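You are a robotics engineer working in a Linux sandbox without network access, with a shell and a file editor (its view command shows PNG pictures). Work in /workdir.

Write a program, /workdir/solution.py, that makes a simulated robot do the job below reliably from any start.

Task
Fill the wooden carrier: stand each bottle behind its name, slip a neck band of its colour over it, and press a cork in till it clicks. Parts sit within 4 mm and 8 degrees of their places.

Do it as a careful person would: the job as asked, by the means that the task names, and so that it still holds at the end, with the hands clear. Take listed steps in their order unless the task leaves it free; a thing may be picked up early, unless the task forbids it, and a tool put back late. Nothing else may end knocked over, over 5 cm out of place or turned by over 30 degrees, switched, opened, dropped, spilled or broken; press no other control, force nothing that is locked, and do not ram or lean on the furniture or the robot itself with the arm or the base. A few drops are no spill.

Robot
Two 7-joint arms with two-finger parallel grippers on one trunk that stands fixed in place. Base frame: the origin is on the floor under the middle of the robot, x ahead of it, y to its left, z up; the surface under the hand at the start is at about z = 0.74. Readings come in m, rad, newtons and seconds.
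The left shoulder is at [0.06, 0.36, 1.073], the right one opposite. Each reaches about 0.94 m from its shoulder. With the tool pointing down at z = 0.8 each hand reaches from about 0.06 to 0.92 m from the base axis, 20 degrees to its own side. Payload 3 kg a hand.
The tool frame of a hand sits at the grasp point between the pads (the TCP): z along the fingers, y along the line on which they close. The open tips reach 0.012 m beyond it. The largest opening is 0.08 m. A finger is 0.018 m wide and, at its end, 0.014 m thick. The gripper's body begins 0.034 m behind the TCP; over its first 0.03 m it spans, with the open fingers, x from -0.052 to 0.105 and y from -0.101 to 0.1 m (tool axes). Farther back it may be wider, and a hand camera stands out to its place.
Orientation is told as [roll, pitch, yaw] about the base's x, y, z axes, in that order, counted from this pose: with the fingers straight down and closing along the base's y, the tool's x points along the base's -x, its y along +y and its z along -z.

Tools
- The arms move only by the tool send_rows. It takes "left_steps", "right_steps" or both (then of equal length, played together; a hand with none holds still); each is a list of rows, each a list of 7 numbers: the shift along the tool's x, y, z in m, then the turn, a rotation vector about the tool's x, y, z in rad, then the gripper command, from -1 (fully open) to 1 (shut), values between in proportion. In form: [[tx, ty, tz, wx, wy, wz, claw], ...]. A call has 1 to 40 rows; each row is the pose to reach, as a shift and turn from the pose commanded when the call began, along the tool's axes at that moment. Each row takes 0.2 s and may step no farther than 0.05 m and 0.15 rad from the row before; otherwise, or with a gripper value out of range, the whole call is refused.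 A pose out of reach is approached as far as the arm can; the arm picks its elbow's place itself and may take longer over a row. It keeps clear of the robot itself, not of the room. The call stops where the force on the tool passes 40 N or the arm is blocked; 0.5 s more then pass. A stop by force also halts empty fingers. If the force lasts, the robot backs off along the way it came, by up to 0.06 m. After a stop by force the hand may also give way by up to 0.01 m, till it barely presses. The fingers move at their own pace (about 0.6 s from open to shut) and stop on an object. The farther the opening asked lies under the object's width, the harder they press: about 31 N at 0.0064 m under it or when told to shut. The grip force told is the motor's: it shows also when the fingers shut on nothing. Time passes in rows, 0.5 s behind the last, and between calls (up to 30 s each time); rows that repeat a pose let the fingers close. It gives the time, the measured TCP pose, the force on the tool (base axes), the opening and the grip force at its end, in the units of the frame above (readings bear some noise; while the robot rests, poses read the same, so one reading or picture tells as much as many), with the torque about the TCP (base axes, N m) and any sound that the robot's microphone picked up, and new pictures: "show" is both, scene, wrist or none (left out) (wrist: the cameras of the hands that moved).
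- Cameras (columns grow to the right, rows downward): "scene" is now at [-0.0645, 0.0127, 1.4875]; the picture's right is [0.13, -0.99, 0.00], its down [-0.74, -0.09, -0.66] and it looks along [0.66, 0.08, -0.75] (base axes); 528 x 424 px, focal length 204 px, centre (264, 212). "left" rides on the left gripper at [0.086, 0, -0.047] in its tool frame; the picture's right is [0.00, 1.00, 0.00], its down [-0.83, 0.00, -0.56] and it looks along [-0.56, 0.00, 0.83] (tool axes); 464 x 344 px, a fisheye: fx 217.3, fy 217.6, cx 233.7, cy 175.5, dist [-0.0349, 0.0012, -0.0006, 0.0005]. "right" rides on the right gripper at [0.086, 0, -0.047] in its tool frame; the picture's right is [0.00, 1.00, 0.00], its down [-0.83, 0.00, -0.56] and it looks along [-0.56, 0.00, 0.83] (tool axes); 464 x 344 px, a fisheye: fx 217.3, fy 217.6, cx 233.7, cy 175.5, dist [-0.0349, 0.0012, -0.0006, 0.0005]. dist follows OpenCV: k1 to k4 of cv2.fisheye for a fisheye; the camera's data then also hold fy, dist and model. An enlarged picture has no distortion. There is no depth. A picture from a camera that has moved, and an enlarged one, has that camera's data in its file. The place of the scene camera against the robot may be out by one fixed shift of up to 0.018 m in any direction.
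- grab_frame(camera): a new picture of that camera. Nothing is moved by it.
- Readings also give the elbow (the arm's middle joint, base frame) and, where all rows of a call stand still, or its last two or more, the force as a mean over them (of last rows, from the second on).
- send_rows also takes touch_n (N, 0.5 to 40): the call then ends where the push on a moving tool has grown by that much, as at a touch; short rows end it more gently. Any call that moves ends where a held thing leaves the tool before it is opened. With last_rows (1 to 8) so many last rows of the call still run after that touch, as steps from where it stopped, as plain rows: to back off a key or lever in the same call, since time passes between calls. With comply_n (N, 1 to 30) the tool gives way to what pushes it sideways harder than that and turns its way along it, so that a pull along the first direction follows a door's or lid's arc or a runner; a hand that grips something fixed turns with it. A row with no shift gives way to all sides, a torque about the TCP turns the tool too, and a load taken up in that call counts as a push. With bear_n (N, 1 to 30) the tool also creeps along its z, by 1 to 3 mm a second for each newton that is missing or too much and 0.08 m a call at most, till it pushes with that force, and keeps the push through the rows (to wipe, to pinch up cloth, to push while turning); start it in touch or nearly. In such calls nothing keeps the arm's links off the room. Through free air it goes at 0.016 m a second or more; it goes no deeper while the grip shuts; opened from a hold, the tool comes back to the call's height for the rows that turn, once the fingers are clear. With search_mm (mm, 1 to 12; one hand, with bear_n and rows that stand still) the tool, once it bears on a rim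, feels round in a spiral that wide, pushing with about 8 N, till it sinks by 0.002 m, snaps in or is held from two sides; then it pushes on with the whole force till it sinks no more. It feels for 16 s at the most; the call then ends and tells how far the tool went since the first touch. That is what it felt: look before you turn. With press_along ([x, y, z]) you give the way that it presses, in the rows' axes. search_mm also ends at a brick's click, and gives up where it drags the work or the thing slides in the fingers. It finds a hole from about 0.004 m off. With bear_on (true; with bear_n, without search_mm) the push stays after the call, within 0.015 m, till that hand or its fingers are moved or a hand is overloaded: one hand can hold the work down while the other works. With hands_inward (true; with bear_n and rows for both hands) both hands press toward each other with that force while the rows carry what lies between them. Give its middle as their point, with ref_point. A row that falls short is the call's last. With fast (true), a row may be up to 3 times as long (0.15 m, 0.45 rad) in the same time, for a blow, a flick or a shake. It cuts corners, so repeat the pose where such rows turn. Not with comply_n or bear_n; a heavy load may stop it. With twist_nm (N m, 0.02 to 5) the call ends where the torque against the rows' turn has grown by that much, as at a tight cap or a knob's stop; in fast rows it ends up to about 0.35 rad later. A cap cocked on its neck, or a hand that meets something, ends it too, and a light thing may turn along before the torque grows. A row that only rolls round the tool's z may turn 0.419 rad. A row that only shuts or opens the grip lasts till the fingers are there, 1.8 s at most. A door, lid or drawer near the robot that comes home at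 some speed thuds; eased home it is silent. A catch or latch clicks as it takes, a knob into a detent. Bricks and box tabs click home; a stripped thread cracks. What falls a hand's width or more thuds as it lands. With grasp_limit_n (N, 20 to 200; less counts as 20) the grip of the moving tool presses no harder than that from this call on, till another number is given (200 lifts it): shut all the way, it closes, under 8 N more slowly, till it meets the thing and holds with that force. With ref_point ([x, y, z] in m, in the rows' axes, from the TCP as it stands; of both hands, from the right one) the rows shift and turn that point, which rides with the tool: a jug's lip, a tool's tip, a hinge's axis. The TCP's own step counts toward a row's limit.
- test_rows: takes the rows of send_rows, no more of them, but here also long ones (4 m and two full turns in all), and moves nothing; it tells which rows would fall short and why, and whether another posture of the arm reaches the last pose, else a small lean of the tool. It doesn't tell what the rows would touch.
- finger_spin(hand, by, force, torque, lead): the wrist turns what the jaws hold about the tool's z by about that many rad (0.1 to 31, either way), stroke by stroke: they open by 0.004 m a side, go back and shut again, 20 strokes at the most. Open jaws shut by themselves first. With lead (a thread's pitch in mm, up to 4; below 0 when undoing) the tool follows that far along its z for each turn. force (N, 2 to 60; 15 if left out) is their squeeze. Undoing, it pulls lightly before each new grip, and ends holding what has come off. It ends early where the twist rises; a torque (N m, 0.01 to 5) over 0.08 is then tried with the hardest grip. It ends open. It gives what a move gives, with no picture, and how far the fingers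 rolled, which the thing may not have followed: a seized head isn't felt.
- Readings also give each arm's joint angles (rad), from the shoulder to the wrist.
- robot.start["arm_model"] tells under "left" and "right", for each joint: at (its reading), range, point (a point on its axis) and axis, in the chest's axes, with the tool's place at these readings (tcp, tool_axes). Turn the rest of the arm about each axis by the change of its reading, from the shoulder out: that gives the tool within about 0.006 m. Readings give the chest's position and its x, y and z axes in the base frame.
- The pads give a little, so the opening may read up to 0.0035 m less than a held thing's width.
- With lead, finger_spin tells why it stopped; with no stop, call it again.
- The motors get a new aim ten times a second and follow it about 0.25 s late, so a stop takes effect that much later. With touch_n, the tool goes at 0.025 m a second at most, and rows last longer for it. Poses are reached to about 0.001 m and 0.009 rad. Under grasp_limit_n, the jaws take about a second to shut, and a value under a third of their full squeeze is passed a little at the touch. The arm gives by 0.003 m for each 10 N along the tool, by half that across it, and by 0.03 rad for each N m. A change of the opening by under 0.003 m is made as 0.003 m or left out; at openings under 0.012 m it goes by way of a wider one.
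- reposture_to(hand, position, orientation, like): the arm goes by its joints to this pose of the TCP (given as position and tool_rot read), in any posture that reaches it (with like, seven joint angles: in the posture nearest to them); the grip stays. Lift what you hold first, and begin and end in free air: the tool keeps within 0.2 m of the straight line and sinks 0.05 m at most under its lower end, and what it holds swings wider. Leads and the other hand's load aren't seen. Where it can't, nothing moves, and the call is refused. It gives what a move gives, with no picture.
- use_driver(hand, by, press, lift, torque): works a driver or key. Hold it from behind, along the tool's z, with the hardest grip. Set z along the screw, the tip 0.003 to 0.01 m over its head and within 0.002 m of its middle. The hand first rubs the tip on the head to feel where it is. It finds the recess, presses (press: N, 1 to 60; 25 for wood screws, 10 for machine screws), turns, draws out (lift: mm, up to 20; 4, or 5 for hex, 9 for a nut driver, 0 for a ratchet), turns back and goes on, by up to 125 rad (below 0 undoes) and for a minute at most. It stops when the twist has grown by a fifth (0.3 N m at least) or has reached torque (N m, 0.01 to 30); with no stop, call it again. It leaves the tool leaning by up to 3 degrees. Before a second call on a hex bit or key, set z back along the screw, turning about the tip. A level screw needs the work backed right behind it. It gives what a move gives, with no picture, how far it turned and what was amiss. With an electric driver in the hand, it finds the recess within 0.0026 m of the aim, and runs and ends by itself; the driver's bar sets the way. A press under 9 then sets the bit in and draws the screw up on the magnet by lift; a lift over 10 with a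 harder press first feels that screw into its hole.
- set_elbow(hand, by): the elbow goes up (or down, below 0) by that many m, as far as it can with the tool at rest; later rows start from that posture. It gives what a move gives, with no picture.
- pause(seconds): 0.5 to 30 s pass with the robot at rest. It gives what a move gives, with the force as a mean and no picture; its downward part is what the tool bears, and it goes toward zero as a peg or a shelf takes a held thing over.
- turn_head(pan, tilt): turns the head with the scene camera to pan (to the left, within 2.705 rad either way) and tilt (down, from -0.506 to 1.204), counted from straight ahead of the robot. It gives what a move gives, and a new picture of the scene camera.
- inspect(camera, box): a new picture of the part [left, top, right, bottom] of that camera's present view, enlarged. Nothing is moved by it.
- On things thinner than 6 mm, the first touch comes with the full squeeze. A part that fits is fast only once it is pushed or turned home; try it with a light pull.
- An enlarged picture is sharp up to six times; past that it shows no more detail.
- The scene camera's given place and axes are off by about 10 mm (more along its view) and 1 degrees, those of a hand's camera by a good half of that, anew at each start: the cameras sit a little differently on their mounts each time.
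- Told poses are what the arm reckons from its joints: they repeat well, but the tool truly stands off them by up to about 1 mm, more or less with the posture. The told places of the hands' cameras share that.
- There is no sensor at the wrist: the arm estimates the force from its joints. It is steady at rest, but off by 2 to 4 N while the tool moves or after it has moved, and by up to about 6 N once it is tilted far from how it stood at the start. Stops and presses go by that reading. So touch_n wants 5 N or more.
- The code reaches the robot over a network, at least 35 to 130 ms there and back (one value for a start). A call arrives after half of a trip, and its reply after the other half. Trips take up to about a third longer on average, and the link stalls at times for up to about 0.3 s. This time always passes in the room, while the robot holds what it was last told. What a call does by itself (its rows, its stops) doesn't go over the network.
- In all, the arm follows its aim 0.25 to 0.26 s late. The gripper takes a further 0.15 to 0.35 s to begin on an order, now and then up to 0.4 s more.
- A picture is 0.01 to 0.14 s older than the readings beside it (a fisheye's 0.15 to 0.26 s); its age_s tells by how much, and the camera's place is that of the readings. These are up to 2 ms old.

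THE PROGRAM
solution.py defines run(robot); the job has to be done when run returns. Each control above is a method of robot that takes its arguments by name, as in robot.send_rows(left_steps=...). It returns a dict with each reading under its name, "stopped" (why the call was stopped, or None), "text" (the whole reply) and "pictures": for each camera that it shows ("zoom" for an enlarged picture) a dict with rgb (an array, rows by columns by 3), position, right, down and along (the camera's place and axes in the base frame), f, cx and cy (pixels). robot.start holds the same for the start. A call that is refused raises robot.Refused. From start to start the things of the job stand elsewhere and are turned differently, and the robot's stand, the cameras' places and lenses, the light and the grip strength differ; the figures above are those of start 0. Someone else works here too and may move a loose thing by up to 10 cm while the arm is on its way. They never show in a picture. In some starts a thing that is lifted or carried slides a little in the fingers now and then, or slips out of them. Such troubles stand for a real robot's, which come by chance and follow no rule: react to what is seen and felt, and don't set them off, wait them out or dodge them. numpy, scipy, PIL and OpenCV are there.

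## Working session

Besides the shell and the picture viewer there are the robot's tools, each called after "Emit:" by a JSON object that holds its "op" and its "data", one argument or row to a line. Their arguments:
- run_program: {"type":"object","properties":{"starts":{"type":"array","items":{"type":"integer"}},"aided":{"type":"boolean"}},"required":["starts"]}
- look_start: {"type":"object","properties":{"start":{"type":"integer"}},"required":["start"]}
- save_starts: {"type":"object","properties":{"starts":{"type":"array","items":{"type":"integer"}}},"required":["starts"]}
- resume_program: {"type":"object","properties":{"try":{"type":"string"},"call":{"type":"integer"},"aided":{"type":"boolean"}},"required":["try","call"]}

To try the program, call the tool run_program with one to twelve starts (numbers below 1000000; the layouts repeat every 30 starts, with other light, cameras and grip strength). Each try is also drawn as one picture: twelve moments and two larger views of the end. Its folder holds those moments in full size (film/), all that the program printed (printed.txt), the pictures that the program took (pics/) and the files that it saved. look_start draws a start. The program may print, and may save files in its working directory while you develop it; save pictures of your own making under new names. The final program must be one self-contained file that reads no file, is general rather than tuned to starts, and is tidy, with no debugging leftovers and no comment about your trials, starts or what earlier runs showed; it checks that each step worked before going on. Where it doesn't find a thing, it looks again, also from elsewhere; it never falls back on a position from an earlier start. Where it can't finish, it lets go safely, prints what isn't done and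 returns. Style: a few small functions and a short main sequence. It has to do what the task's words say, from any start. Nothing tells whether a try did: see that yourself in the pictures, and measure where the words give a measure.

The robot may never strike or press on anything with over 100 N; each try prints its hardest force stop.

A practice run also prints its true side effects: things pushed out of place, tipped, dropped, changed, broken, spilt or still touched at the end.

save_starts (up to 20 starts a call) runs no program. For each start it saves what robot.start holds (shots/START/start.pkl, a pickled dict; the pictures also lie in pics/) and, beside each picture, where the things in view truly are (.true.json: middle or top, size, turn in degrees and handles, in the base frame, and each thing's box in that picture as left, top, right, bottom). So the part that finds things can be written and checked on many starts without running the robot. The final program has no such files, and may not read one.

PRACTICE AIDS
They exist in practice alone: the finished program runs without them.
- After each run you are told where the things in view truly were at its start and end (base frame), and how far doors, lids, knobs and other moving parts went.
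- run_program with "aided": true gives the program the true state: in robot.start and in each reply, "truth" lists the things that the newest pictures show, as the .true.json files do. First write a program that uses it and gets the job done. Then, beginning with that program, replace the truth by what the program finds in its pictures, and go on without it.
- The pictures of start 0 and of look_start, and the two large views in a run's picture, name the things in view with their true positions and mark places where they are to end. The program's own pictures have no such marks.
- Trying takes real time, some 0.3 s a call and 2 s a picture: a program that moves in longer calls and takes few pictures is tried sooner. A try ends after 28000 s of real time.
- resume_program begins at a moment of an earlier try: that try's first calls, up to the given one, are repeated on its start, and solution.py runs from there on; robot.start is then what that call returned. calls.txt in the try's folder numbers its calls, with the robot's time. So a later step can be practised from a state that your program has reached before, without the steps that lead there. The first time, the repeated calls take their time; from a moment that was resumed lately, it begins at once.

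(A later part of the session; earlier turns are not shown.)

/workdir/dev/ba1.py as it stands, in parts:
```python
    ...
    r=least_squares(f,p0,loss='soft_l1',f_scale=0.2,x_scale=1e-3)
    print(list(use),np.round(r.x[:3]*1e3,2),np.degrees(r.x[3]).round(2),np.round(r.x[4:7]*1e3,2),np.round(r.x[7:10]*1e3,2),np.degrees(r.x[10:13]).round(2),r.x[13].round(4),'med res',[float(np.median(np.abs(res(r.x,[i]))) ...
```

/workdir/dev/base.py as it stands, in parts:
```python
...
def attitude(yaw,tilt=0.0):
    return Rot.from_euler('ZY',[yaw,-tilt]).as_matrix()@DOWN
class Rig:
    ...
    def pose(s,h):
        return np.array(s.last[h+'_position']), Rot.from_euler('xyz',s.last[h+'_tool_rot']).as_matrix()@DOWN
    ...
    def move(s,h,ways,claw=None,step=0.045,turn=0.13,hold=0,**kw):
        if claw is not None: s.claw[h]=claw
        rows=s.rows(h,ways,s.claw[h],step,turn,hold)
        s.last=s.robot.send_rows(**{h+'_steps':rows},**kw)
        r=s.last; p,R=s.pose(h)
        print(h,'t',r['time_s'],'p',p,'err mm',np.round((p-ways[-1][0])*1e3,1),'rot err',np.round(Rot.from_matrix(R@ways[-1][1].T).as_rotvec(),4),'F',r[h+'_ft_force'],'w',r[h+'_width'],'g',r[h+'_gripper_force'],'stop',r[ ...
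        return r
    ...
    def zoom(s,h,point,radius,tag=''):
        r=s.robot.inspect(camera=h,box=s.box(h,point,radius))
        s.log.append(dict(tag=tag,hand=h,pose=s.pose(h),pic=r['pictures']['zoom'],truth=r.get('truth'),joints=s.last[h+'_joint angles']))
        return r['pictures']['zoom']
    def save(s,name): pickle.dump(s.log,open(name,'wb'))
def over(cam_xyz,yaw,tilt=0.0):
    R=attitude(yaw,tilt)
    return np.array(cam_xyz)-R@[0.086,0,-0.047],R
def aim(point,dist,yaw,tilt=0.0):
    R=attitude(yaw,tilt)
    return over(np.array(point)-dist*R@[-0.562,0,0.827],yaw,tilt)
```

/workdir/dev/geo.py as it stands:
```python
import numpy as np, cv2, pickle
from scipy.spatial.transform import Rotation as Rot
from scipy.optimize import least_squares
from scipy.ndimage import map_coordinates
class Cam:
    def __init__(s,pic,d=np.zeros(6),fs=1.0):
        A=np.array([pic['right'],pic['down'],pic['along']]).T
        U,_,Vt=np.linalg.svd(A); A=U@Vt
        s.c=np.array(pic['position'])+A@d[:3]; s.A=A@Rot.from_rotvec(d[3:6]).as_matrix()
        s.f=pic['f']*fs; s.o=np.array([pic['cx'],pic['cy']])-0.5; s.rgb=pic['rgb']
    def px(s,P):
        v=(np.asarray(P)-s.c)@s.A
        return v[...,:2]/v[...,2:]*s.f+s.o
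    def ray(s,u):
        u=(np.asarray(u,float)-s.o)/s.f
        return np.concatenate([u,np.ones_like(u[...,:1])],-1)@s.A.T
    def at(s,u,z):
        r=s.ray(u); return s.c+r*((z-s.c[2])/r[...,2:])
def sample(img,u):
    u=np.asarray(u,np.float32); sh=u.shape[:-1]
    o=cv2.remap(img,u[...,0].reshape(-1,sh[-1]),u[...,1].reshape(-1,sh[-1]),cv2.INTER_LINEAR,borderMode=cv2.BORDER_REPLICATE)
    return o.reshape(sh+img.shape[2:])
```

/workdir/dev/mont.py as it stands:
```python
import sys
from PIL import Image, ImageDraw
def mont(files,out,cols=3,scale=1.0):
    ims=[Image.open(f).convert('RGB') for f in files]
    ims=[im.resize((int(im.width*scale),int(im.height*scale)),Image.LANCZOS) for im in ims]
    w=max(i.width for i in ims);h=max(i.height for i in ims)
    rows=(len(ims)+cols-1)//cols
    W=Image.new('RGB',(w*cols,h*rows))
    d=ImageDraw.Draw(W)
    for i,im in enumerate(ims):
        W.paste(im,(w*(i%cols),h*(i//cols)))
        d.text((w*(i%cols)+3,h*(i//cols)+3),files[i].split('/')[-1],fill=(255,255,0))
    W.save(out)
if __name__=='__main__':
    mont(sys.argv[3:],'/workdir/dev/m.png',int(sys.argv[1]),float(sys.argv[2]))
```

Emit:
{"op": "run_program", "data": {
  "starts": [0],
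  "aided": true
}}

```text
start 0: the program ran to its end; ended at 30 s after 35 calls; force stops 0; side effects: none; picture: runs/005_start0/film.png
truly, at the start (base frame, m): wooden carrier middle [0.732, 0.094, 0.767], turned -85.0 degrees; cherry cordial bottle middle [0.705, 0.353, 0.8], turned -68.0 degrees; neck band middle [0.601, -0.054, 0.748], turned -67.0 degrees; cherry cordial bottle middle [0.568, 0.274, 0.8], turned -106.0 degrees; neck band middle [0.551, 0.127, 0.748], turned -6.0 degrees; quince cordial bottle middle [0.866, 0.32, 0.8], turned -58.0 degrees; neck band middle [0.528, 0.075, 0.748], turned -86.0 degrees; quince cordial bottle middle [0.713, 0.269, 0.8], turned -79.0 degrees; neck band middle [0.49, -0.105, 0.748], turned -79.0 degrees; mint cordial bottle middle [0.625, 0.374, 0.8], turned -74.0 degrees; neck band middle [0.572, 0.194, 0.748], turned -71.0 degrees; mint cordial bottle middle [0.783, 0.277, 0.8], turned -103.0 degrees; neck band middle [0.559, 0.015, 0.748], turned -101.0 degrees; cork stopper middle [0.477, 0.07, 0.754], turned -6.0 degrees; cork stopper middle [0.463, 0.143, 0.754], turned 45.0 degrees; cork stopper middle [0.876, -0.067, 0.754], turned 113.0 degrees
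truly, at the end (base frame, m): wooden carrier middle [0.732, 0.094, 0.767], turned -85.0 degrees; cherry cordial bottle middle [0.705, 0.353, 0.8], turned -68.0 degrees; neck band middle [0.601, -0.054, 0.748], turned -67.0 degrees; cherry cordial bottle middle [0.568, 0.274, 0.8], turned -106.0 degrees; neck band middle [0.551, 0.127, 0.748], turned -6.0 degrees; quince cordial bottle middle [0.866, 0.32, 0.8], turned -58.0 degrees; neck band middle [0.528, 0.075, 0.748], turned -86.0 degrees; quince cordial bottle middle [0.713, 0.269, 0.8], turned -79.0 degrees; neck band middle [0.49, -0.105, 0.748], turned -79.0 degrees; mint cordial bottle middle [0.625, 0.374, 0.8], turned -74.0 degrees; neck band middle [0.572, 0.194, 0.748], turned -71.0 degrees; mint cordial bottle middle [0.783, 0.277, 0.8], turned -103.0 degrees; neck band middle [0.559, 0.015, 0.748], turned -101.0 degrees; cork stopper middle [0.477, 0.07, 0.754], turned -6.0 degrees; cork stopper middle [0.463, 0.143, 0.754], turned 45.0 degrees; cork stopper middle [0.876, -0.067, 0.754], turned 113.0 degrees
right t 2.3 p [ 0.4507 -0.3995  1.0999] err mm [ 0.7  0.5 -0.1] rot err [0. 0. 0.] F [1.1, 1.2, 0.4] w 0.08 g 0.1 stop None
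left t 4.2 p [0.7274 0.0932 0.9538] err mm [ 0.3 -0.8  0.1] rot err [0. 0. 0.] F [-2.0, 0.2, 3.1] w 0.08 g 0.1 stop None
    [0.7272, 0.0937, 0.9533] [0.0, 0.302, 0.0] [0.7274, 0.0932, 0.9538] [0.0, 0.3, 0.0]
left t 7.3 p [0.7278 0.097  0.9538] err mm [-0.5 -0.1  0.1] rot err [-0.004  -0.0018 -0.0024] F [-0.4, -0.3, 2.3] w 0.08 g 0.1 stop None
    [0.7279, 0.097, 0.9538] [-0.002, 0.296, -0.7] [0.7278, 0.097, 0.9538] [-0.002, 0.296, -0.703]
left t 10.3 p [0.7318 0.0993 0.954 ] err mm [0.6 0.5 0.3] rot err [ 0.0046  0.0027 -0.0024] F [-0.7, 0.4, 1.5] w 0.08 g 0.0 stop None
    [0.7317, 0.0994, 0.9539] [-0.002, 0.305, -1.398] [0.7318, 0.0993, 0.954] [-0.002, 0.305, -1.403]
left t 13.0 p [0.7195 0.1624 0.9385] err mm [-0.6 -0.8 -0. ] rot err [ 0.002   0.0003 -0.002 ] F [-1.8, 0.7, 0.2] w 0.08 g 0.0 stop None
    [0.7197, 0.1632, 0.9387] [0.0, -0.098, -1.4] [0.7195, 0.1624, 0.9385] [0.0, -0.098, -1.402]
left t 16.5 p [0.6563 0.1266 0.9857] err mm [ 0.4  0.4 -0.4] rot err [ 0.0009 -0.0004  0.004 ] F [1.4, 0.9, 1.2] w 0.08 g 0.0 stop None
    [0.6562, 0.1262, 0.9859] [0.0, 0.0, -0.401] [0.6563, 0.1266, 0.9857] [0.001, 0.0, -0.396]
left t 20.0 p [0.7274 0.0908 0.9541] err mm [-0.3 -0.9  0.4] rot err [ 0.0005 -0.0009 -0.003 ] F [-3.0, 0.7, 1.2] w 0.08 g 0.1 stop None
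    [0.7275, 0.0911, 0.9541] [0.0, 0.298, 0.496] [0.7274, 0.0908, 0.9541] [0.0, 0.299, 0.497]
left t 22.8 p [0.7445 0.0943 0.8964] err mm [-0.2  0.3  0. ] rot err [-0.0067 -0.001   0.0001] F [-0.1, 0.9, 0.5] w 0.08 g 0.1 stop None
    [0.7445, 0.0945, 0.8964] [-0.007, 0.298, 0.002] [0.7445, 0.0943, 0.8964] [-0.007, 0.299, -0.002]
left t 26.0 p [0.6411 0.1324 0.9215] err mm [ 0.5 -0.3 -0. ] rot err [ 0.0035 -0.0015 -0.0038] F [0.5, 0.1, -0.1] w 0.08 g 0.1 stop None
    [0.6413, 0.1323, 0.9216] [0.002, -0.297, -0.403] [0.6411, 0.1324, 0.9215] [0.004, -0.3, -0.405]
```

```bash
cd /workdir; cat runs/005_start0/printed.txt; cd dev; sed -i "s#004_start0/e1.pkl#005_start0/e2.pkl#; s#range(7)#range(8)#g; s#\[0,1,2,5\],##; s#np.median(np.abs(res(r.x,\[i\]))).round(2)#float(np.median(np.abs(res(r.x,[i]))).round(2))#" ba1.py; python3 ba1.py; python3 - <<'E'
import pickle,numpy as np,cv2
L=pickle.load(open('/workdir/runs/005_start0/e2.pkl','rb'))
for a,b in zip(L[:-1],L[1:]):
    if a['tag']=='early' or b['tag']=='late':
        A=cv2.cvtColor(a['pic']['rgb'],cv2.COLOR_RGB2GRAY).astype(np.float32);B=cv2.cvtColor(b['pic']['rgb'],cv2.COLOR_RGB2GRAY).astype(np.float32)
        _,W=cv2.findTransformECC(A[:330],B[:330],np.eye(2,3,dtype=np.float32),cv2.MOTION_EUCLIDEAN)
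        print(np.degrees(W[0,1]).round(2),(W@[232,200,1]-[232,200]).round(2),a['pic']['cx']-b['pic']['cx'],a['pic']['cy']-b['pic']['cy'],a['pic']['age_s'])
E
```

```text
right t 2.3 p [ 0.4507 -0.3995  1.0999] err mm [ 0.7  0.5 -0.1] rot err [0. 0. 0.] F [1.1, 1.2, 0.4] w 0.08 g 0.1 stop None
left t 4.2 p [0.7274 0.0932 0.9538] err mm [ 0.3 -0.8  0.1] rot err [0. 0. 0.] F [-2.0, 0.2, 3.1] w 0.08 g 0.1 stop None
    [0.7272, 0.0937, 0.9533] [0.0, 0.302, 0.0] [0.7274, 0.0932, 0.9538] [0.0, 0.3, 0.0]
left t 7.3 p [0.7278 0.097  0.9538] err mm [-0.5 -0.1  0.1] rot err [-0.004  -0.0018 -0.0024] F [-0.4, -0.3, 2.3] w 0.08 g 0.1 stop None
    [0.7279, 0.097, 0.9538] [-0.002, 0.296, -0.7] [0.7278, 0.097, 0.9538] [-0.002, 0.296, -0.703]
left t 10.3 p [0.7318 0.0993 0.954 ] err mm [0.6 0.5 0.3] rot err [ 0.0046  0.0027 -0.0024] F [-0.7, 0.4, 1.5] w 0.08 g 0.0 stop None
    [0.7317, 0.0994, 0.9539] [-0.002, 0.305, -1.398] [0.7318, 0.0993, 0.954] [-0.002, 0.305, -1.403]
left t 13.0 p [0.7195 0.1624 0.9385] err mm [-0.6 -0.8 -0. ] rot err [ 0.002   0.0003 -0.002 ] F [-1.8, 0.7, 0.2] w 0.08 g 0.0 stop None
    [0.7197, 0.1632, 0.9387] [0.0, -0.098, -1.4] [0.7195, 0.1624, 0.9385] [0.0, -0.098, -1.402]
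left t 16.5 p [0.6563 0.1266 0.9857] err mm [ 0.4  0.4 -0.4] rot err [ 0.0009 -0.0004  0.004 ] F [1.4, 0.9, 1.2] w 0.08 g 0.0 stop None
    [0.6562, 0.1262, 0.9859] [0.0, 0.0, -0.401] [0.6563, 0.1266, 0.9857] [0.001, 0.0, -0.396]
left t 20.0 p [0.7274 0.0908 0.9541] err mm [-0.3 -0.9  0.4] rot err [ 0.0005 -0.0009 -0.003 ] F [-3.0, 0.7, 1.2] w 0.08 g 0.1 stop None
    [0.7275, 0.0911, 0.9541] [0.0, 0.298, 0.496] [0.7274, 0.0908, 0.9541] [0.0, 0.299, 0.497]
left t 22.8 p [0.7445 0.0943 0.8964] err mm [-0.2  0.3  0. ] rot err [-0.0067 -0.001   0.0001] F [-0.1, 0.9, 0.5] w 0.08 g 0.1 stop None
    [0.7445, 0.0945, 0.8964] [-0.007, 0.298, 0.002] [0.7445, 0.0943, 0.8964] [-0.007, 0.299, -0.002]
left t 26.0 p [0.6411 0.1324 0.9215] err mm [ 0.5 -0.3 -0. ] rot err [ 0.0035 -0.0015 -0.0038] F [0.5, 0.1, -0.1] w 0.08 g 0.1 stop None
    [0.6413, 0.1323, 0.9216] [0.002, -0.297, -0.403] [0.6411, 0.1324, 0.9215] [0.004, -0.3, -0.405]
[{'name': 'wooden carrier', 'centre': [0.732, 0.094, 0.767], 'size': [0.236, 0.156, 0.055], 'yaw': -85.0, 'tilt': 0, 'foot_top_z': [0.74, 0.795]}]
[0, 1, 2, 3, 4, 5, 6, 7] [731.28  93.99 786.17] 4.6 [67.97 67.96 22.54] [-1.49  2.35  3.95] [-0.03 -0.14 -0.29] 0.9965 med res [0.11, 0.12, 0.18, 0.19, 0.11, 0.12, 0.13, 0.19]
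[0, 1, 2, 3, 4, 5, 6, 7] [731.29  93.99 786.17] 4.6 [67.75 67.74 22.47] [-1.48  2.33  3.92] [-0.04 -0.14 -0.29] 1.0 med res [0.11, 0.12, 0.18, 0.2, 0.11, 0.12, 0.12, 0.19]
[0, 2, 4] [731.21  93.82 786.43] 4.84 [67.74 67.75 22.47] [-1.83  2.09  3.06] [-0.11 -0.11 -0.51] 1.0027 med res [0.1, 0.13, 0.09, 0.4, 0.1, 0.18, 0.1, 0.24]
[0, 2, 4] [731.21  93.82 786.36] 4.84 [67.86 67.88 22.51] [-1.85  2.17  3.3 ] [-0.09 -0.11 -0.52] 1.0 med res [0.1, 0.13, 0.09, 0.37, 0.1, 0.18, 0.11, 0.22]
[2, 4, 5] [731.32  93.86 786.08] 4.74 [67.71 67.7  22.46] [-1.5   2.05  3.27] [-0.09 -0.16 -0.42] 1.0037 med res [0.1, 0.13, 0.1, 0.31, 0.1, 0.11, 0.15, 0.19]
[2, 4, 5] [731.32  93.86 786.  ] 4.75 [67.88 67.88 22.51] [-1.53  2.16  3.6 ] [-0.06 -0.15 -0.43] 1.0 med res [0.11, 0.13, 0.1, 0.26, 0.1, 0.11, 0.14, 0.21]
[3, 4, 5, 6] [731.48  94.34 787.22] 4.82 [68.02 68.   22.56] [-1.47  2.7   2.78] [-0.09 -0.08 -0.48] 0.9969 med res [0.13, 0.32, 0.58, 0.12, 0.11, 0.1, 0.12, 0.33]
[3, 4, 5, 6] [731.49  94.37 787.31] 4.82 [67.83 67.81 22.5 ] [-1.44  2.71  2.63] [-0.1  -0.08 -0.49] 1.0 med res [0.13, 0.34, 0.62, 0.12, 0.11, 0.1, 0.11, 0.35]
0.05 [ 2.04 -0.29] -1.299999999999983 1.5999999999999943 0.208
-0.21 [ 0.41 -0.9 ] -0.30000000000001137 -0.30000000000001137 0.227
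-0.3 [-0.69 -0.03] 0.0 0.4000000000000057 0.212
0.03 [ 1.91 -4.11] -1.1999999999999886 1.1000000000000227 0.229
-0.04 [-3.08  3.11] 2.3000000000000114 -0.30000000000001137 0.224
0.2 [2.01 0.39] -0.6000000000000227 -0.8000000000000114 0.222
-0.1 [-0.41  0.61] -0.5 -0.20000000000001705 0.201
-0.17 [-1.21  0.21] 0.29999999999998295 0.5999999999999943 0.2
-0.01 [ 0.4  -0.12] -0.39999999999997726 0.09999999999999432 0.221
```

```bash
cd /workdir && cat > dev/e3.py <<'E'
def run(robot):
    g=Rig(robot)
    g.move('right',[([0.45,-0.4,1.1],attitude(0))])
    B=np.array([0.625,0.374,0.80])
    g.move('left',[([0.5,0.3,1.0],attitude(0.5))])
    g.move('left',[aim(B+[0,0,0.01],0.17,0.9,0.25)],hold=4)
    g.zoom('left',B,0.07,'bottle')
    g.zoom('left',B+[0,0,0.042],0.028,'neck')
    g.zoom('left',B+[0,0,-0.042],0.035,'foot')
    g.move('left',[([0.6,0.37,0.95],attitude(0.5))])
    g.move('left',[over(B+[0,0,0.15],0.3,-0.2)],hold=4)
    g.zoom('left',B+[0,0,0.06],0.022,'top')
    g.move('left',[(B+[0,0,0.09],attitude(0.3))],hold=4)
    g.zoom('left',B+[0,0,0.02],0.06,'hover')
    K=np.array([0.463,0.143,0.754])
    g.move('left',[([0.6,0.37,1.0],attitude(0.3)),([0.42,0.2,0.95],attitude(0)),aim(K,0.14,0,0.5)],hold=4)
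    g.zoom('left',K,0.025,'cork')
    g.zoom('left',[0.551,0.127,0.748],0.025,'band')
    g.move('left',[over([0.551,0.127,0.9],0,-0.2)],hold=4)
    g.zoom('left',[0.551,0.127,0.748],0.025,'bandtop')
    g.move('left',[([0.65,0.1,1.0],attitude(0))])
    g.move('left',[([0.7,0.05,1.05],attitude(-0.2,0.2))],hold=4)
    g.zoom('left',[0.92,0.07,0.85],0.22,'card')
    robot.grab_frame(camera='left')
    g.move('left',[([0.75,0.3,1.05],attitude(-0.8,0.2))],hold=4)
    g.zoom('left',[0.92,0.07,0.85],0.22,'card')
    robot.grab_frame(camera='left')
    g.move('left',[([0.5,0.0,1.1],attitude(-0.3,0))],hold=4)
    g.zoom('left',[0.7,-0.1,0.76],0.12,'rack')
    g.save('e3.pkl')
E
cat dev/base.py dev/e3.py > solution.py
```

```text
(no output)
```

Emit:
{"op": "run_program", "data": {
  "starts": [0],
  "aided": true
}}

```text
start 0: the program ran to its end; ended at 29 s after 25 calls; force stops 0; side effects: none; picture: runs/006_start0/film.png
truly, at the start (base frame, m): wooden carrier middle [0.732, 0.094, 0.767], turned -85.0 degrees; cherry cordial bottle middle [0.705, 0.353, 0.8], turned -68.0 degrees; neck band middle [0.601, -0.054, 0.748], turned -67.0 degrees; cherry cordial bottle middle [0.568, 0.274, 0.8], turned -106.0 degrees; neck band middle [0.551, 0.127, 0.748], turned -6.0 degrees; quince cordial bottle middle [0.866, 0.32, 0.8], turned -58.0 degrees; neck band middle [0.528, 0.075, 0.748], turned -86.0 degrees; quince cordial bottle middle [0.713, 0.269, 0.8], turned -79.0 degrees; neck band middle [0.49, -0.105, 0.748], turned -79.0 degrees; mint cordial bottle middle [0.625, 0.374, 0.8], turned -74.0 degrees; neck band middle [0.572, 0.194, 0.748], turned -71.0 degrees; mint cordial bottle middle [0.783, 0.277, 0.8], turned -103.0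 degrees; neck band middle [0.559, 0.015, 0.748], turned -101.0 degrees; cork stopper middle [0.477, 0.07, 0.754], turned -6.0 degrees; cork stopper middle [0.463, 0.143, 0.754], turned 45.0 degrees; cork stopper middle [0.876, -0.067, 0.754], turned 113.0 degrees
truly, at the end (base frame, m): wooden carrier middle [0.732, 0.094, 0.767], turned -85.0 degrees; cherry cordial bottle middle [0.705, 0.353, 0.8], turned -68.0 degrees; neck band middle [0.601, -0.054, 0.748], turned -67.0 degrees; cherry cordial bottle middle [0.568, 0.274, 0.8], turned -106.0 degrees; neck band middle [0.551, 0.127, 0.748], turned -6.0 degrees; quince cordial bottle middle [0.866, 0.32, 0.8], turned -58.0 degrees; neck band middle [0.528, 0.075, 0.748], turned -86.0 degrees; quince cordial bottle middle [0.713, 0.269, 0.8], turned -79.0 degrees; neck band middle [0.49, -0.105, 0.748], turned -79.0 degrees; mint cordial bottle middle [0.625, 0.374, 0.8], turned -74.0 degrees; neck band middle [0.572, 0.194, 0.748], turned -71.0 degrees; mint cordial bottle middle [0.783, 0.277, 0.8], turned -103.0 degrees; neck band middle [0.559, 0.015, 0.748], turned -101.0 degrees; cork stopper middle [0.477, 0.07, 0.754], turned -6.0 degrees; cork stopper middle [0.463, 0.143, 0.754], turned 45.0 degrees; cork stopper middle [0.876, -0.067, 0.754], turned 113.0 degrees
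right t 2.3 p [ 0.4507 -0.3995  1.0999] err mm [ 0.7  0.5 -0.1] rot err [0. 0. 0.] F [1.1, 1.2, 0.4] w 0.08 g 0.1 stop None
left t 3.9 p [0.4998 0.3002 1.0005] err mm [-0.2  0.2  0.5] rot err [-0.001   0.0018 -0.001 ] F [-2.5, -0.2, 2.4] w 0.08 g 0.1 stop None
left t 6.0 p [0.605  0.3487 0.8982] err mm [ 0.1  0.1 -0.1] rot err [-0.0016  0.0012  0.001 ] F [-1.7, 0.1, 1.3] w 0.08 g 0.1 stop None
left t 7.7 p [0.5999 0.3691 0.95  ] err mm [-0.1 -0.9  0. ] rot err [ 0.0006 -0.0053 -0.004 ] F [-1.7, 1.0, 0.1] w 0.08 g 0.1 stop None
left t 9.7 p [0.6964 0.3974 0.8866] err mm [-0.2  1.3 -0.3] rot err [0.0029 0.0072 0.004 ] F [-1.3, 0.7, 0.4] w 0.08 g 0.1 stop None
left t 11.6 p [0.6245 0.374  0.8901] err mm [-0.5  0.   0.1] rot err [-0.0014 -0.0057 -0.    ] F [-1.8, -0.1, 0.8] w 0.08 g 0.1 stop None
left t 16.8 p [0.4367 0.1428 0.8176] err mm [ 0.3 -0.2 -0.3] rot err [-0.0018  0.003  -0.005 ] F [-0.4, 0.5, 2.7] w 0.08 g 0.0 stop None
left t 19.5 p [0.6262 0.1277 0.837 ] err mm [0.3 0.7 0.1] rot err [-0.002  -0.001   0.0024] F [-1.6, 1.1, -0.3] w 0.08 g 0.0 stop None
left t 21.1 p [0.6501 0.0994 1.0003] err mm [ 0.1 -0.6  0.3] rot err [0.005 0.002 0.003] F [-2.2, 2.2, 0.9] w 0.08 g 0.1 stop None
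left t 23.1 p [0.6996 0.0503 1.0498] err mm [-0.4  0.3 -0.2] rot err [-0.0025 -0.0025 -0.0024] F [-1.2, 0.2, 1.1] w 0.08 g 0.1 stop None
left t 25.9 p [0.7499 0.2999 1.0508] err mm [-0.1 -0.1  0.8] rot err [-0.0014  0.0014  0.0006] F [-1.3, -2.5, 1.0] w 0.08 g 0.0 stop None
left t 29.3 p [ 5.0010e-01 -4.0000e-04  1.0991e+00] err mm [ 0.1 -0.4 -0.9] rot err [ 0.0023 -0.0028 -0.002 ] F [-1.0, 0.7, 0.9] w 0.08 g 0.0 stop None
```

```bash
cd /workdir; python3 dev/mont.py 4 1.0 $(ls runs/006_start0/pics/*.png | tail -n +4)
```

```text
(no output)
```

View /workdir/dev/m.png

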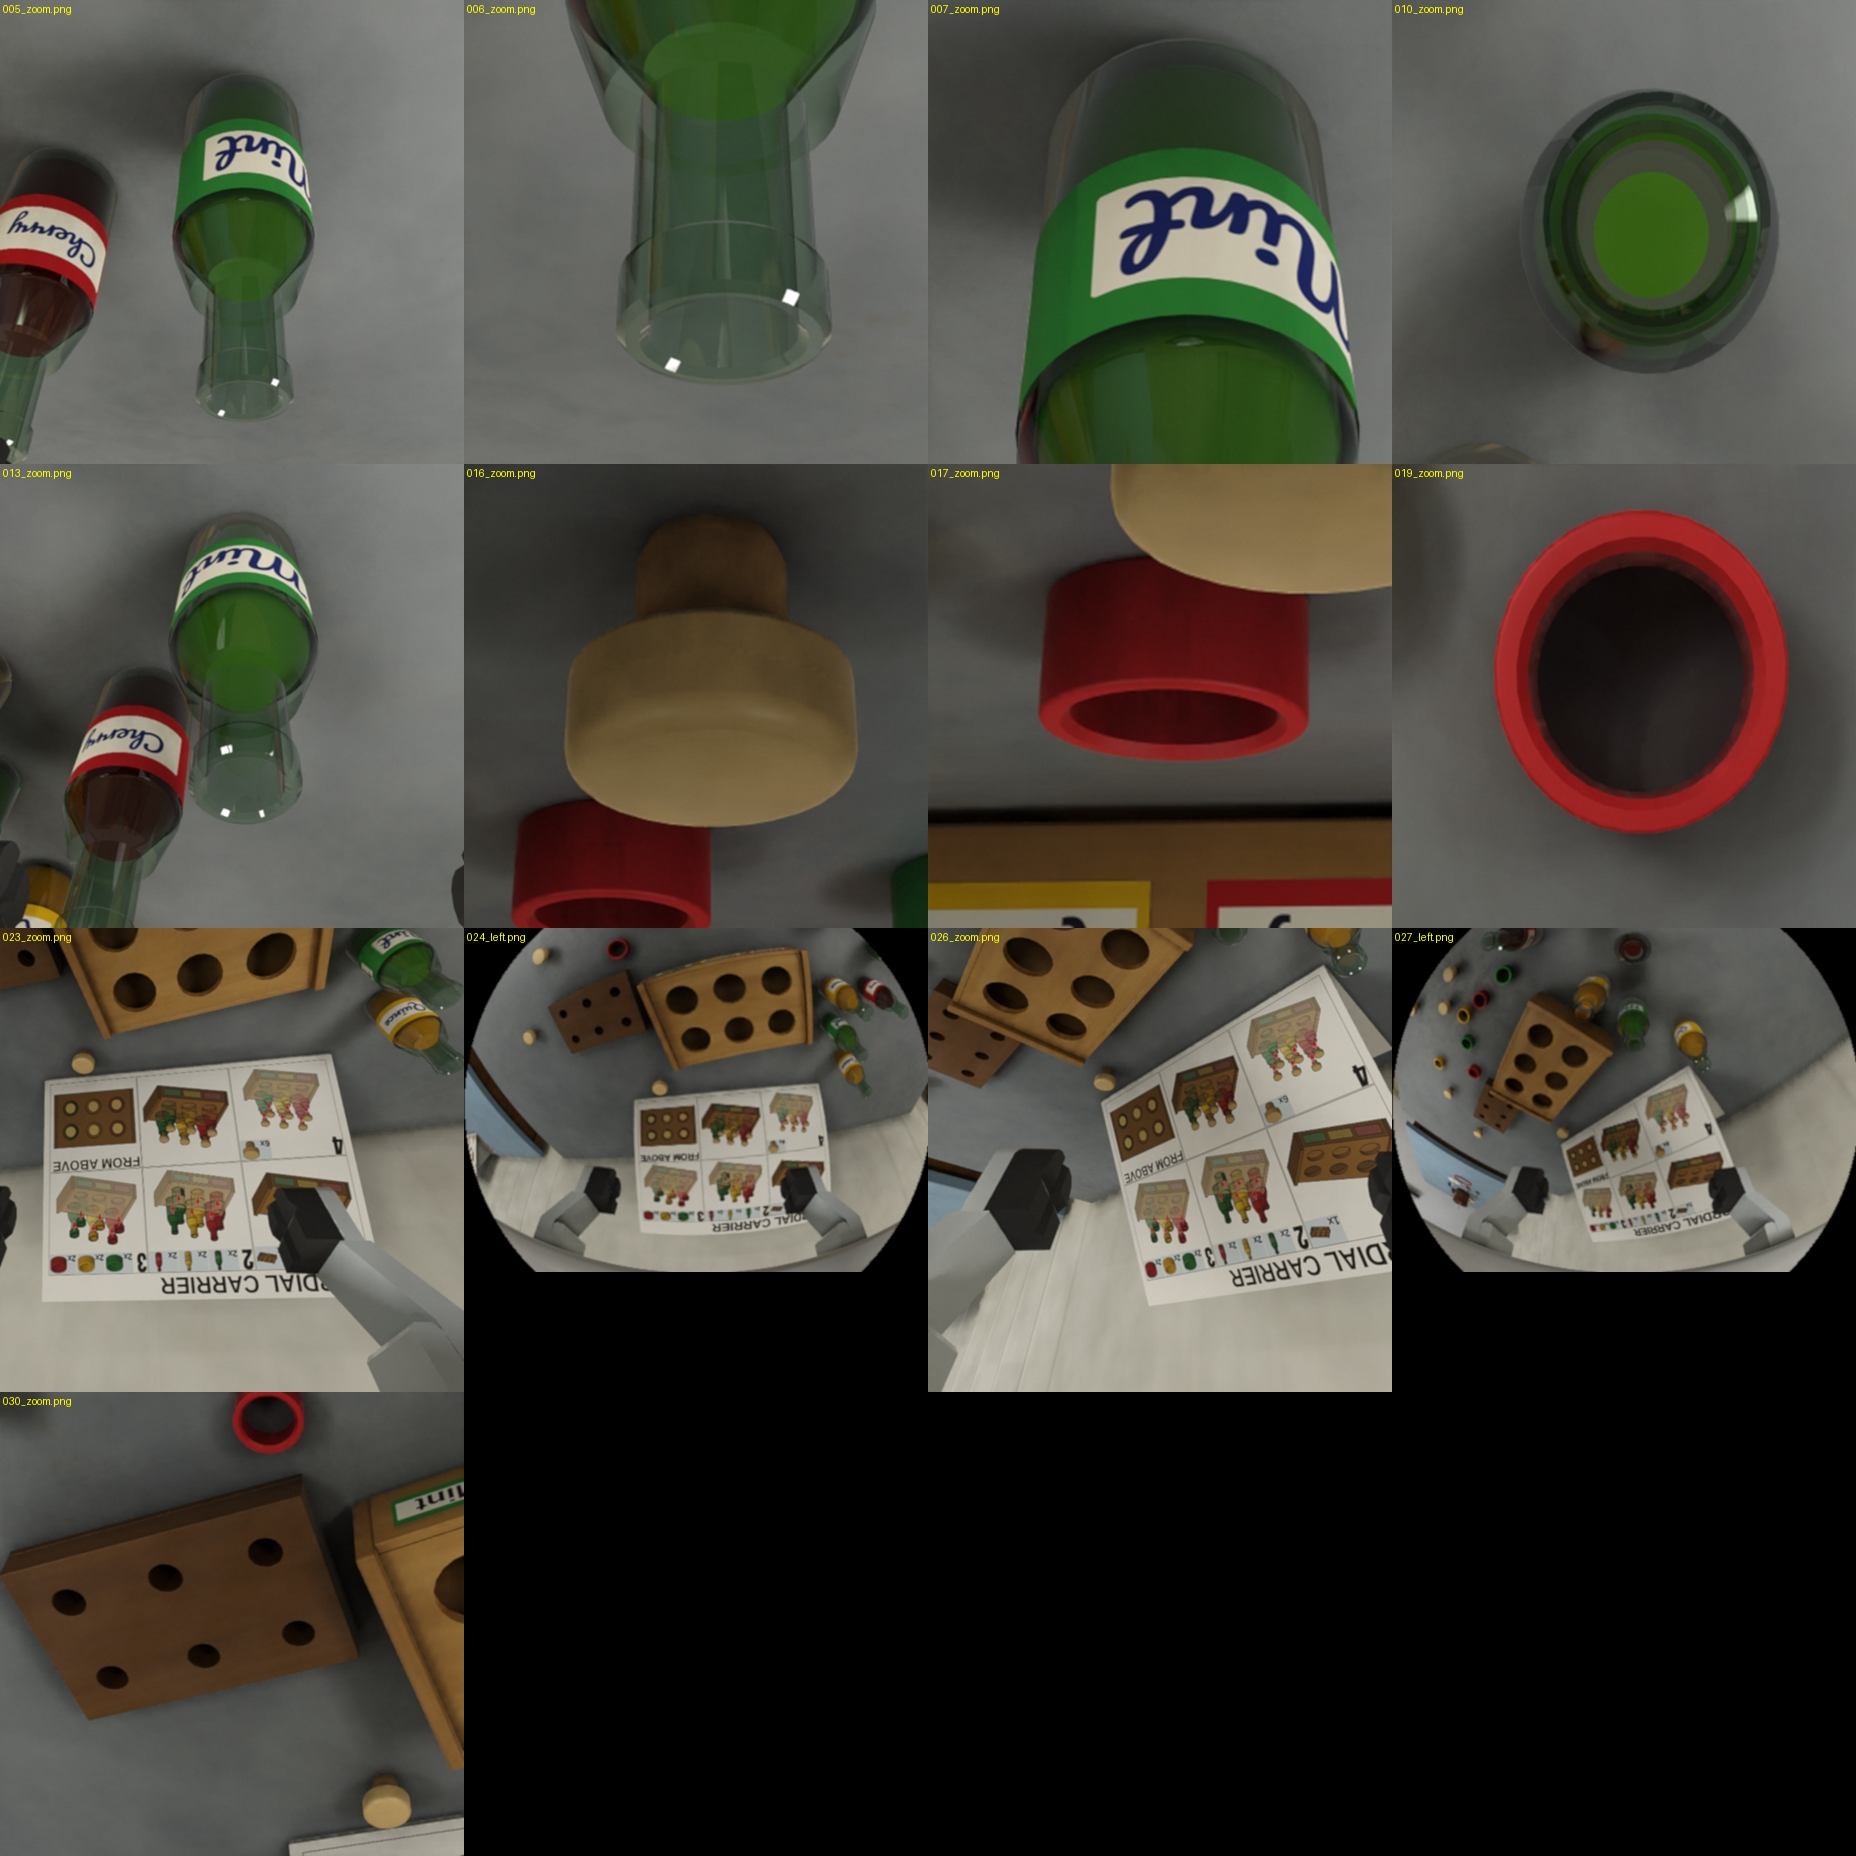

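```bash
cd /workdir/dev && cat > meas.py <<'E'
from geo import *
L=pickle.load(open('../runs/006_start0/e3.pkl','rb'))
d=np.r_[-1.48e-3,2.33e-3,3.92e-3,np.radians([-0.04,-0.14,-0.29])]
C={}
for l in L: C.setdefault(l['tag'],[]).append(Cam(l['pic'],d))
def side(cam,ul,ur,ax):
    out=[]
    for u in (ul,ur):
        r=cam.ray(u); n=np.cross(r,[0,0,1]); n/=np.linalg.norm(n)
        dist=(np.r_[ax,0]-cam.c)@n
        t=(np.array(ax)-cam.c[:2])@r[:2]/(r[:2]@r[:2])
        out.append((dist*1e3,(cam.c[2]+t*r[2]-0.74)*1e3))
    print('  side r=%.2f off=%.2f z=%.1f'%(abs(out[0][0]-out[1][0])/2,(out[0][0]+out[1][0])/2,(out[0][1]+out[1][1])/2))
def near(cam,u,ax,rad):
    r=cam.ray(u); t=((np.array(ax)-cam.c[:2])@r[:2]/np.linalg.norm(r[:2])-rad*1e-3)/np.linalg.norm(r[:2])
    print('  rim r=%.1f z=%.2f'%(rad,(cam.c[2]+t*r[2]-0.74)*1e3))
B=(0.625,0.374)
c=C['top'][0]; 
for u in [(1519-1392,232),(1779-1392,232),(1653-1392,90),(1650-1392,373)]: print(c.at(u,0.861).round(4))
c=C['neck'][0]
print('lip');side(c,(152,330),(367,322),B); side(c,(157,268),(362,262),B)
print('neck');side(c,(169,230),(352,225),B); side(c,(170,180),(349,175),B)
print('shoulder');side(c,(141,115),(377,110),B); side(c,(104,5),(411,5),B)
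near(c,(260,384),B,-12.3); near(c,(260,294),B,12.3); near(c,(260,221),B,12.3)
c=C['foot'][0]
print('label');side(c,(108,232),(404,228),B); side(c,(90,410),(430,405),B)
print('body');side(c,(114,170),(399,165),B); side(c,(121,125),(393,120),B)
near(c,(259,148),B,22);near(c,(259,314),B,22);near(c,(259,177),B,22);near(c,(259,277),B,22);near(c,(259,38),B,21.5);near(c,(259,38),B,19)
K=(0.463,0.143); c=C['cork'][0]
print('cork');side(c,(101,280),(393,280),K);side(c,(105,205),(390,205),K);side(c,(173,145),(322,145),K);side(c,(174,105),(322,105),K);side(c,(195,66),(299,66),K)
near(c,(247,362),K,-14);near(c,(247,147),K,15);near(c,(247,49),K,6.5);near(c,(247,255),K,14)
R=(0.551,0.127);c=C['bandtop'][0]
for u in [(1495-1392,668-464),(1788-1392,668-464),(1517-1392,670-464),(1768-1392,670-464),(1530-1392,672-464),(1755-1392,672-464)]: print(c.at(u,0.756).round(4))
def tri(a,ua,b,ub):
    r1,r2=a.ray(ua),b.ray(ub); t=np.linalg.lstsq(np.c_[r1,-r2],b.c-a.c,rcond=None)[0]; return ((a.c+t[0]*r1)).round(4),(b.c+t[1]*r2).round(4)
a,b=C['card']
print('card',tri(a,(45,1081-928),b,(1101-928,1103-928)),tri(a,(331,1054-928),b,(1324-928,966-928)),tri(a,(42,1301-928),b,(1149-928,1305-928)))
c=C['rack'][0]
for z in (.76,.765):
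  print([c.at(u,z).round(4) for u in [(0,1577-1392),(302,1497-1392),(358,1655-1392),(90,1720-1392)]])
print([c.at(u,.74).round(4) for u in [(10,1552-1392),(301,1474-1392)]])
E
python3 meas.py
```

```text
[0.6295 0.3607 0.861 ]
[0.6213 0.3866 0.861 ]
[0.6132 0.3702 0.861 ]
[0.639  0.3782 0.861 ]
lip
  side r=12.15 off=0.93 z=118.6
  side r=12.03 off=1.00 z=110.8
neck
  side r=11.00 off=1.17 z=105.6
  side r=11.12 off=1.12 z=98.4
shoulder
  side r=15.28 off=1.13 z=89.0
  side r=21.33 off=1.02 z=71.9
  rim r=-12.3 z=119.25
  rim r=12.3 z=120.76
  rim r=12.3 z=111.87
label
  side r=22.29 off=0.84 z=25.1
  side r=22.34 off=1.11 z=62.3
body
  side r=22.61 off=1.02 z=9.5
  side r=22.45 off=1.18 z=-3.1
  rim r=22.0 z=30.83
  rim r=22.0 z=64.77
  rim r=22.0 z=37.46
  rim r=22.0 z=57.98
  rim r=21.5 z=1.42
  rim r=19.0 z=-3.01
cork
  side r=15.00 off=-1.01 z=23.7
  side r=15.09 off=-0.95 z=15.0
  side r=8.13 off=-0.94 z=6.8
  side r=8.21 off=-0.88 z=1.7
  side r=5.87 off=-0.98 z=-3.7
  rim r=-14.0 z=26.41
  rim r=15.0 z=15.73
  rim r=6.5 z=-1.62
  rim r=14.0 z=26.74
[0.5501 0.1099 0.756 ]
[0.55   0.1427 0.756 ]
[0.5503 0.1124 0.756 ]
[0.5502 0.1405 0.756 ]
[0.5505 0.1138 0.756 ]
[0.5504 0.1391 0.756 ]
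card (array([ 0.9122, -0.1429,  0.7451]), array([ 0.9126, -0.143 ,  0.7456])) (array([0.9404, 0.2748, 0.7449]), array([0.9409, 0.2747, 0.7454])) (array([ 1.0621, -0.1538,  1.0028]), array([ 1.0621, -0.1538,  1.0024]))
[array([ 0.6419, -0.2149,  0.76  ]), array([ 0.6421, -0.0499,  0.76  ]), array([ 0.7488, -0.0508,  0.76  ]), array([ 0.7507, -0.214 ,  0.76  ])]
[array([ 0.6391, -0.2118,  0.765 ]), array([ 0.6393, -0.0489,  0.765 ]), array([ 0.7446, -0.0498,  0.765 ]), array([ 0.7464, -0.211 ,  0.765 ])]
[array([ 0.64  , -0.2141,  0.74  ]), array([ 0.6405, -0.05  ,  0.74  ])]
```

```bash
cd /workdir && cat > dev/e4.py <<'E'
def run(robot):
    g=Rig(robot); R=attitude(0); h='left'
    def claw(w): return 1-2*w/0.08
    def here(c,**k): return g.move(h,[g.pose(h)],claw=c,hold=2,**k)
    g.move('right',[([0.45,-0.4,1.1],attitude(0))])
    B=np.array([0.568,0.274,0.74]); H=np.array([0.6918,0.159,0.74])
    g.move(h,[(B+[0,0,0.2],R),(B+[0,0,0.15],R)],claw=claw(0.05),hold=4)
    g.zoom(h,B+[0,0,0.06],0.06,'bhover')
    g.move(h,[(B+[0,0,0.107],R)],step=0.02,hold=1)
    r=here(1); print(r['text'])
    g.move(h,[(B+[0,0,0.25],R)],hold=3)
    g.zoom(h,g.pose(h)[0]+[0,0,-0.05],0.065,'bheld')
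    g.move(h,[(H+[0,0,0.25],R),(H+[0,0,0.107+0.046+0.015],R)],hold=4)
    g.zoom(h,H+[0,0,0.07],0.07,'bover')
    for off in ([0.003,0,0],[0,0.002,0],[-0.002,0,0],[0,-0.003,0],[0,0,0]):
        g.move(h,[(H+off+[0,0,0.107+0.046+0.005],R)],hold=1)
        r=g.move(h,[(H+off+[0,0,0.107+0.036],R)],step=0.005,touch_n=8)
        print('   off',off,r['left_wrist_torque'],r.get('sound'))
    r=g.move(h,[(H+[0,0,0.104],R)],step=0.01,touch_n=8); print(r['text']); print(r.keys())
    here(claw(0.045))
    g.move(h,[(H+[0,0,0.16],R)],hold=3)
    g.zoom(h,H+[0,0,0.08],0.06,'bdone')
    N=np.array([0.5505,0.1263,0.74])
    g.move(h,[(H+[0,0,0.19],R),(N+[0,0,0.19],R),(N+[0,0,0.05],R)],claw=claw(0.05),hold=4)
    g.zoom(h,N+[0,0,0.008],0.035,'nhover')
    g.move(h,[(N+[0,0,0.016],R)],step=0.02,hold=1)
    here(1)
    g.move(h,[(N+[0,0,0.19],R)],hold=3)
    g.zoom(h,g.pose(h)[0]+[0,0,-0.008],0.03,'nheld')
    g.move(h,[(H+[0,0,0.19],R),(H+[0,0,0.126+0.016+0.015],R)],hold=4)
    g.zoom(h,H+[0,0,0.11],0.06,'nover')
    for off in ([0.003,0,0],[0,0.002,0],[-0.004,0,0],[0,0,0]):
        g.move(h,[(H+off+[0,0,0.126+0.016+0.005],R)],hold=1)
        r=g.move(h,[(H+off+[0,0,0.126+0.016-0.01],R)],step=0.005,touch_n=8)
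        print('   off',off,r['left_wrist_torque'])
    r=g.move(h,[(H+[0,0,0.10],R)],step=0.01,touch_n=6); print(r['text'][-300:])
    here(claw(0.05))
    g.move(h,[(H+[0,0,0.16],R)],hold=3)
    g.zoom(h,H+[0,0,0.10],0.04,'ndone')
    K=np.array([0.463,0.143,0.74])
    g.move(h,[(H+[0,0,0.19],R),(K+[0,0,0.19],R),(K+[0,0,0.06],R)],claw=claw(0.05),hold=4)
    g.zoom(h,K+[0,0,0.014],0.035,'khover')
    g.move(h,[(K+[0,0,0.024],R)],step=0.02,hold=1)
    here(1)
    g.move(h,[(K+[0,0,0.19],R)],hold=3)
    g.zoom(h,g.pose(h)[0]+[0,0,-0.008],0.03,'kheld')
    g.move(h,[(H+[0,0,0.19],R),(H+[0,0,0.126+0.024+0.015],R)],hold=4)
    g.zoom(h,H+[0,0,0.125],0.05,'kover')
    for n in (6,10,15,20,25,30):
        r=g.move(h,[(H+[0,0,0.126+0.008-0.008],R)],step=0.003,touch_n=n)
        print([l for l in r['text'].split('\n') if not l.startswith(('left','right','chest','head'))],r.keys() if n==30 else '')
        if 'click' in r['text']: print(r); break
    here(claw(0.05))
    g.move(h,[(H+[0,0,0.18],R)],hold=3)
    g.zoom(h,H+[0,0,0.115],0.04,'kdone')
    g.move(h,[(H+[-0.1,0,0.2],R),aim(H+[0,0,0.11],0.18,0,0.4)],hold=3)
    g.zoom(h,H+[0,0,0.10],0.05,'kdone2')
    g.save('e4.pkl')
E
cat dev/base.py dev/e4.py > solution.py
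```

```text
(no output)
```

Emit:
{"op": "run_program", "data": {
  "starts": [0]
}}

```text
start 0: the program ran to its end; ended at 75 s after 62 calls; force stops 3, the hardest at 59 N; side effects: none; picture: runs/007_start0/film.png
truly, at the start (base frame, m): wooden carrier middle [0.732, 0.094, 0.767], turned -85.0 degrees; cherry cordial bottle middle [0.705, 0.353, 0.8], turned -68.0 degrees; neck band middle [0.601, -0.054, 0.748], turned -67.0 degrees; cherry cordial bottle middle [0.568, 0.274, 0.8], turned -106.0 degrees; neck band middle [0.551, 0.127, 0.748], turned -6.0 degrees; quince cordial bottle middle [0.866, 0.32, 0.8], turned -58.0 degrees; neck band middle [0.528, 0.075, 0.748], turned -86.0 degrees; quince cordial bottle middle [0.713, 0.269, 0.8], turned -79.0 degrees; neck band middle [0.49, -0.105, 0.748], turned -79.0 degrees; mint cordial bottle middle [0.625, 0.374, 0.8], turned -74.0 degrees; neck band middle [0.572, 0.194, 0.748], turned -71.0 degrees; mint cordial bottle middle [0.783, 0.277, 0.8], turned -103.0 degrees; neck band middle [0.559, 0.015, 0.748], turned -101.0 degrees; cork stopper middle [0.477, 0.07, 0.754], turned -6.0 degrees; cork stopper middle [0.463, 0.143, 0.754], turned 45.0 degrees; cork stopper middle [0.876, -0.067, 0.754], turned 113.0 degrees
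truly, at the end (base frame, m): wooden carrier middle [0.732, 0.094, 0.767], turned -85.0 degrees; cherry cordial bottle middle [0.705, 0.353, 0.8], turned -68.0 degrees; neck band middle [0.601, -0.054, 0.748], turned -67.0 degrees; cherry cordial bottle middle [0.696, 0.125, 0.811], turned -32.0 degrees; neck band middle [0.518, 0.301, 0.748], turned -29.0 degrees; quince cordial bottle middle [0.866, 0.32, 0.8], turned -58.0 degrees; neck band middle [0.528, 0.075, 0.748], turned -86.0 degrees; quince cordial bottle middle [0.713, 0.269, 0.8], turned -79.0 degrees; neck band middle [0.49, -0.105, 0.748], turned -79.0 degrees; mint cordial bottle middle [0.625, 0.374, 0.8], turned -74.0 degrees; neck band middle [0.581, 0.22, 0.748], turned -136.0 degrees; mint cordial bottle middle [0.783, 0.277, 0.8], turned -103.0 degrees; neck band middle [0.559, 0.015, 0.748], turned -101.0 degrees; cork stopper middle [0.477, 0.07, 0.754], turned -6.0 degrees; cork stopper middle [0.562, 0.075, 0.755], turned 30.0 degrees; cork stopper middle [0.876, -0.067, 0.754], turned 113.0 degrees
 err mm [0.3 0.9 0.6] rot err [ 0.002 -0.002 -0.005] F [-0.2, 0.6, 1.3] w 0.0498 g 0.0 stop None
left t 57.3 p [0.4633 0.1438 0.7646] err mm [ 0.  -0.1  0. ] rot err [0. 0. 0.] F [-0.2, 0.3, 1.4] w 0.028 g 30.0 stop None
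left t 59.3 p [0.4623 0.1421 0.9298] err mm [-0.7 -0.9 -0.2] rot err [0.005 0.002 0.003] F [-0.2, 0.4, -1.0] w 0.028 g 30.5 stop None
left t 62.1 p [0.6923 0.1594 0.9047] err mm [ 0.5  0.4 -0.3] rot err [-0.002 -0.002  0.003] F [-3.5, 1.0, 1.8] w 0.028 g 30.8 stop None
left t 65.4 p [0.6922 0.1592 0.8662] err mm [0.4 0.2 0.2] rot err [-0.    -0.001 -0.005] F [-1.8, -1.0, 2.3] w 0.028 g 31.1 stop None
['time_s: 65.4', 'stops so far: 3, the hardest at 59 N'] 
left t 66.2 p [0.6912 0.1593 0.8666] err mm [-0.6  0.3  0.6] rot err [-0.002 -0.002  0.004] F [-0.6, -0.2, 1.4] w 0.028 g 30.5 stop None
['time_s: 66.2', 'stops so far: 3, the hardest at 59 N'] 
left t 67.0 p [0.6923 0.1582 0.8651] err mm [ 0.5 -0.8 -0.9] rot err [0.    0.    0.004] F [-0.3, 0.1, 1.0] w 0.028 g 30.7 stop None
['time_s: 67.0', 'stops so far: 3, the hardest at 59 N'] 
left t 67.8 p [0.6912 0.1591 0.8664] err mm [-0.6  0.1  0.4] rot err [-0.002  0.007 -0.005] F [0.2, 0.3, 0.1] w 0.028 g 30.6 stop None
['time_s: 67.8', 'stops so far: 3, the hardest at 59 N'] 
left t 68.6 p [0.6922 0.1592 0.8664] err mm [0.4 0.2 0.4] rot err [-0.    -0.002 -0.005] F [0.3, 0.0, 0.4] w 0.028 g 30.9 stop None
['time_s: 68.6', 'stops so far: 3, the hardest at 59 N'] 
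left t 69.4 p [0.6922 0.1591 0.8664] err mm [0.4 0.1 0.4] rot err [ 0.    -0.002  0.003] F [0.4, 0.0, 0.7] w 0.028 g 30.9 stop None
['time_s: 69.4', 'stops so far: 3, the hardest at 59 N'] dict_keys(['stopped', 'text', 'time_s', 'left_position', 'left_tool_rot', 'left_ft_force', 'left_wrist_torque', 'left_width', 'left_gripper_force', 'left_joint angles', 'left_elbow', 'right_position', 'right_tool_rot', 'right_ft_force', 'right_wrist_torque', 'right_width', 'right_gripper_force', 'right_joint angles', 'right_elbow', "left joints allow a turn about the tool's z of", 'chest position', 'chest axes', 'head pan, tilt', 'stops so far', 'pictures'])
left t 70.8 p [0.6922 0.1593 0.8654] err mm [ 0.   0.2 -1. ] rot err [0. 0. 0.] F [0.2, 0.2, 0.7] w 0.0499 g 0.2 stop None
left t 72.4 p [0.6911 0.1582 0.9204] err mm [-0.7 -0.8  0.4] rot err [ 0.    -0.002  0.003] F [-1.7, 1.4, 2.2] w 0.0499 g 0.1 stop None
left t 75.0 p [0.6386 0.1589 0.9382] err mm [ 0.4 -0.1  0.3] rot err [0.0018 0.003  0.0008] F [-0.8, -0.1, 1.8] w 0.0499 g 0.1 stop None
```

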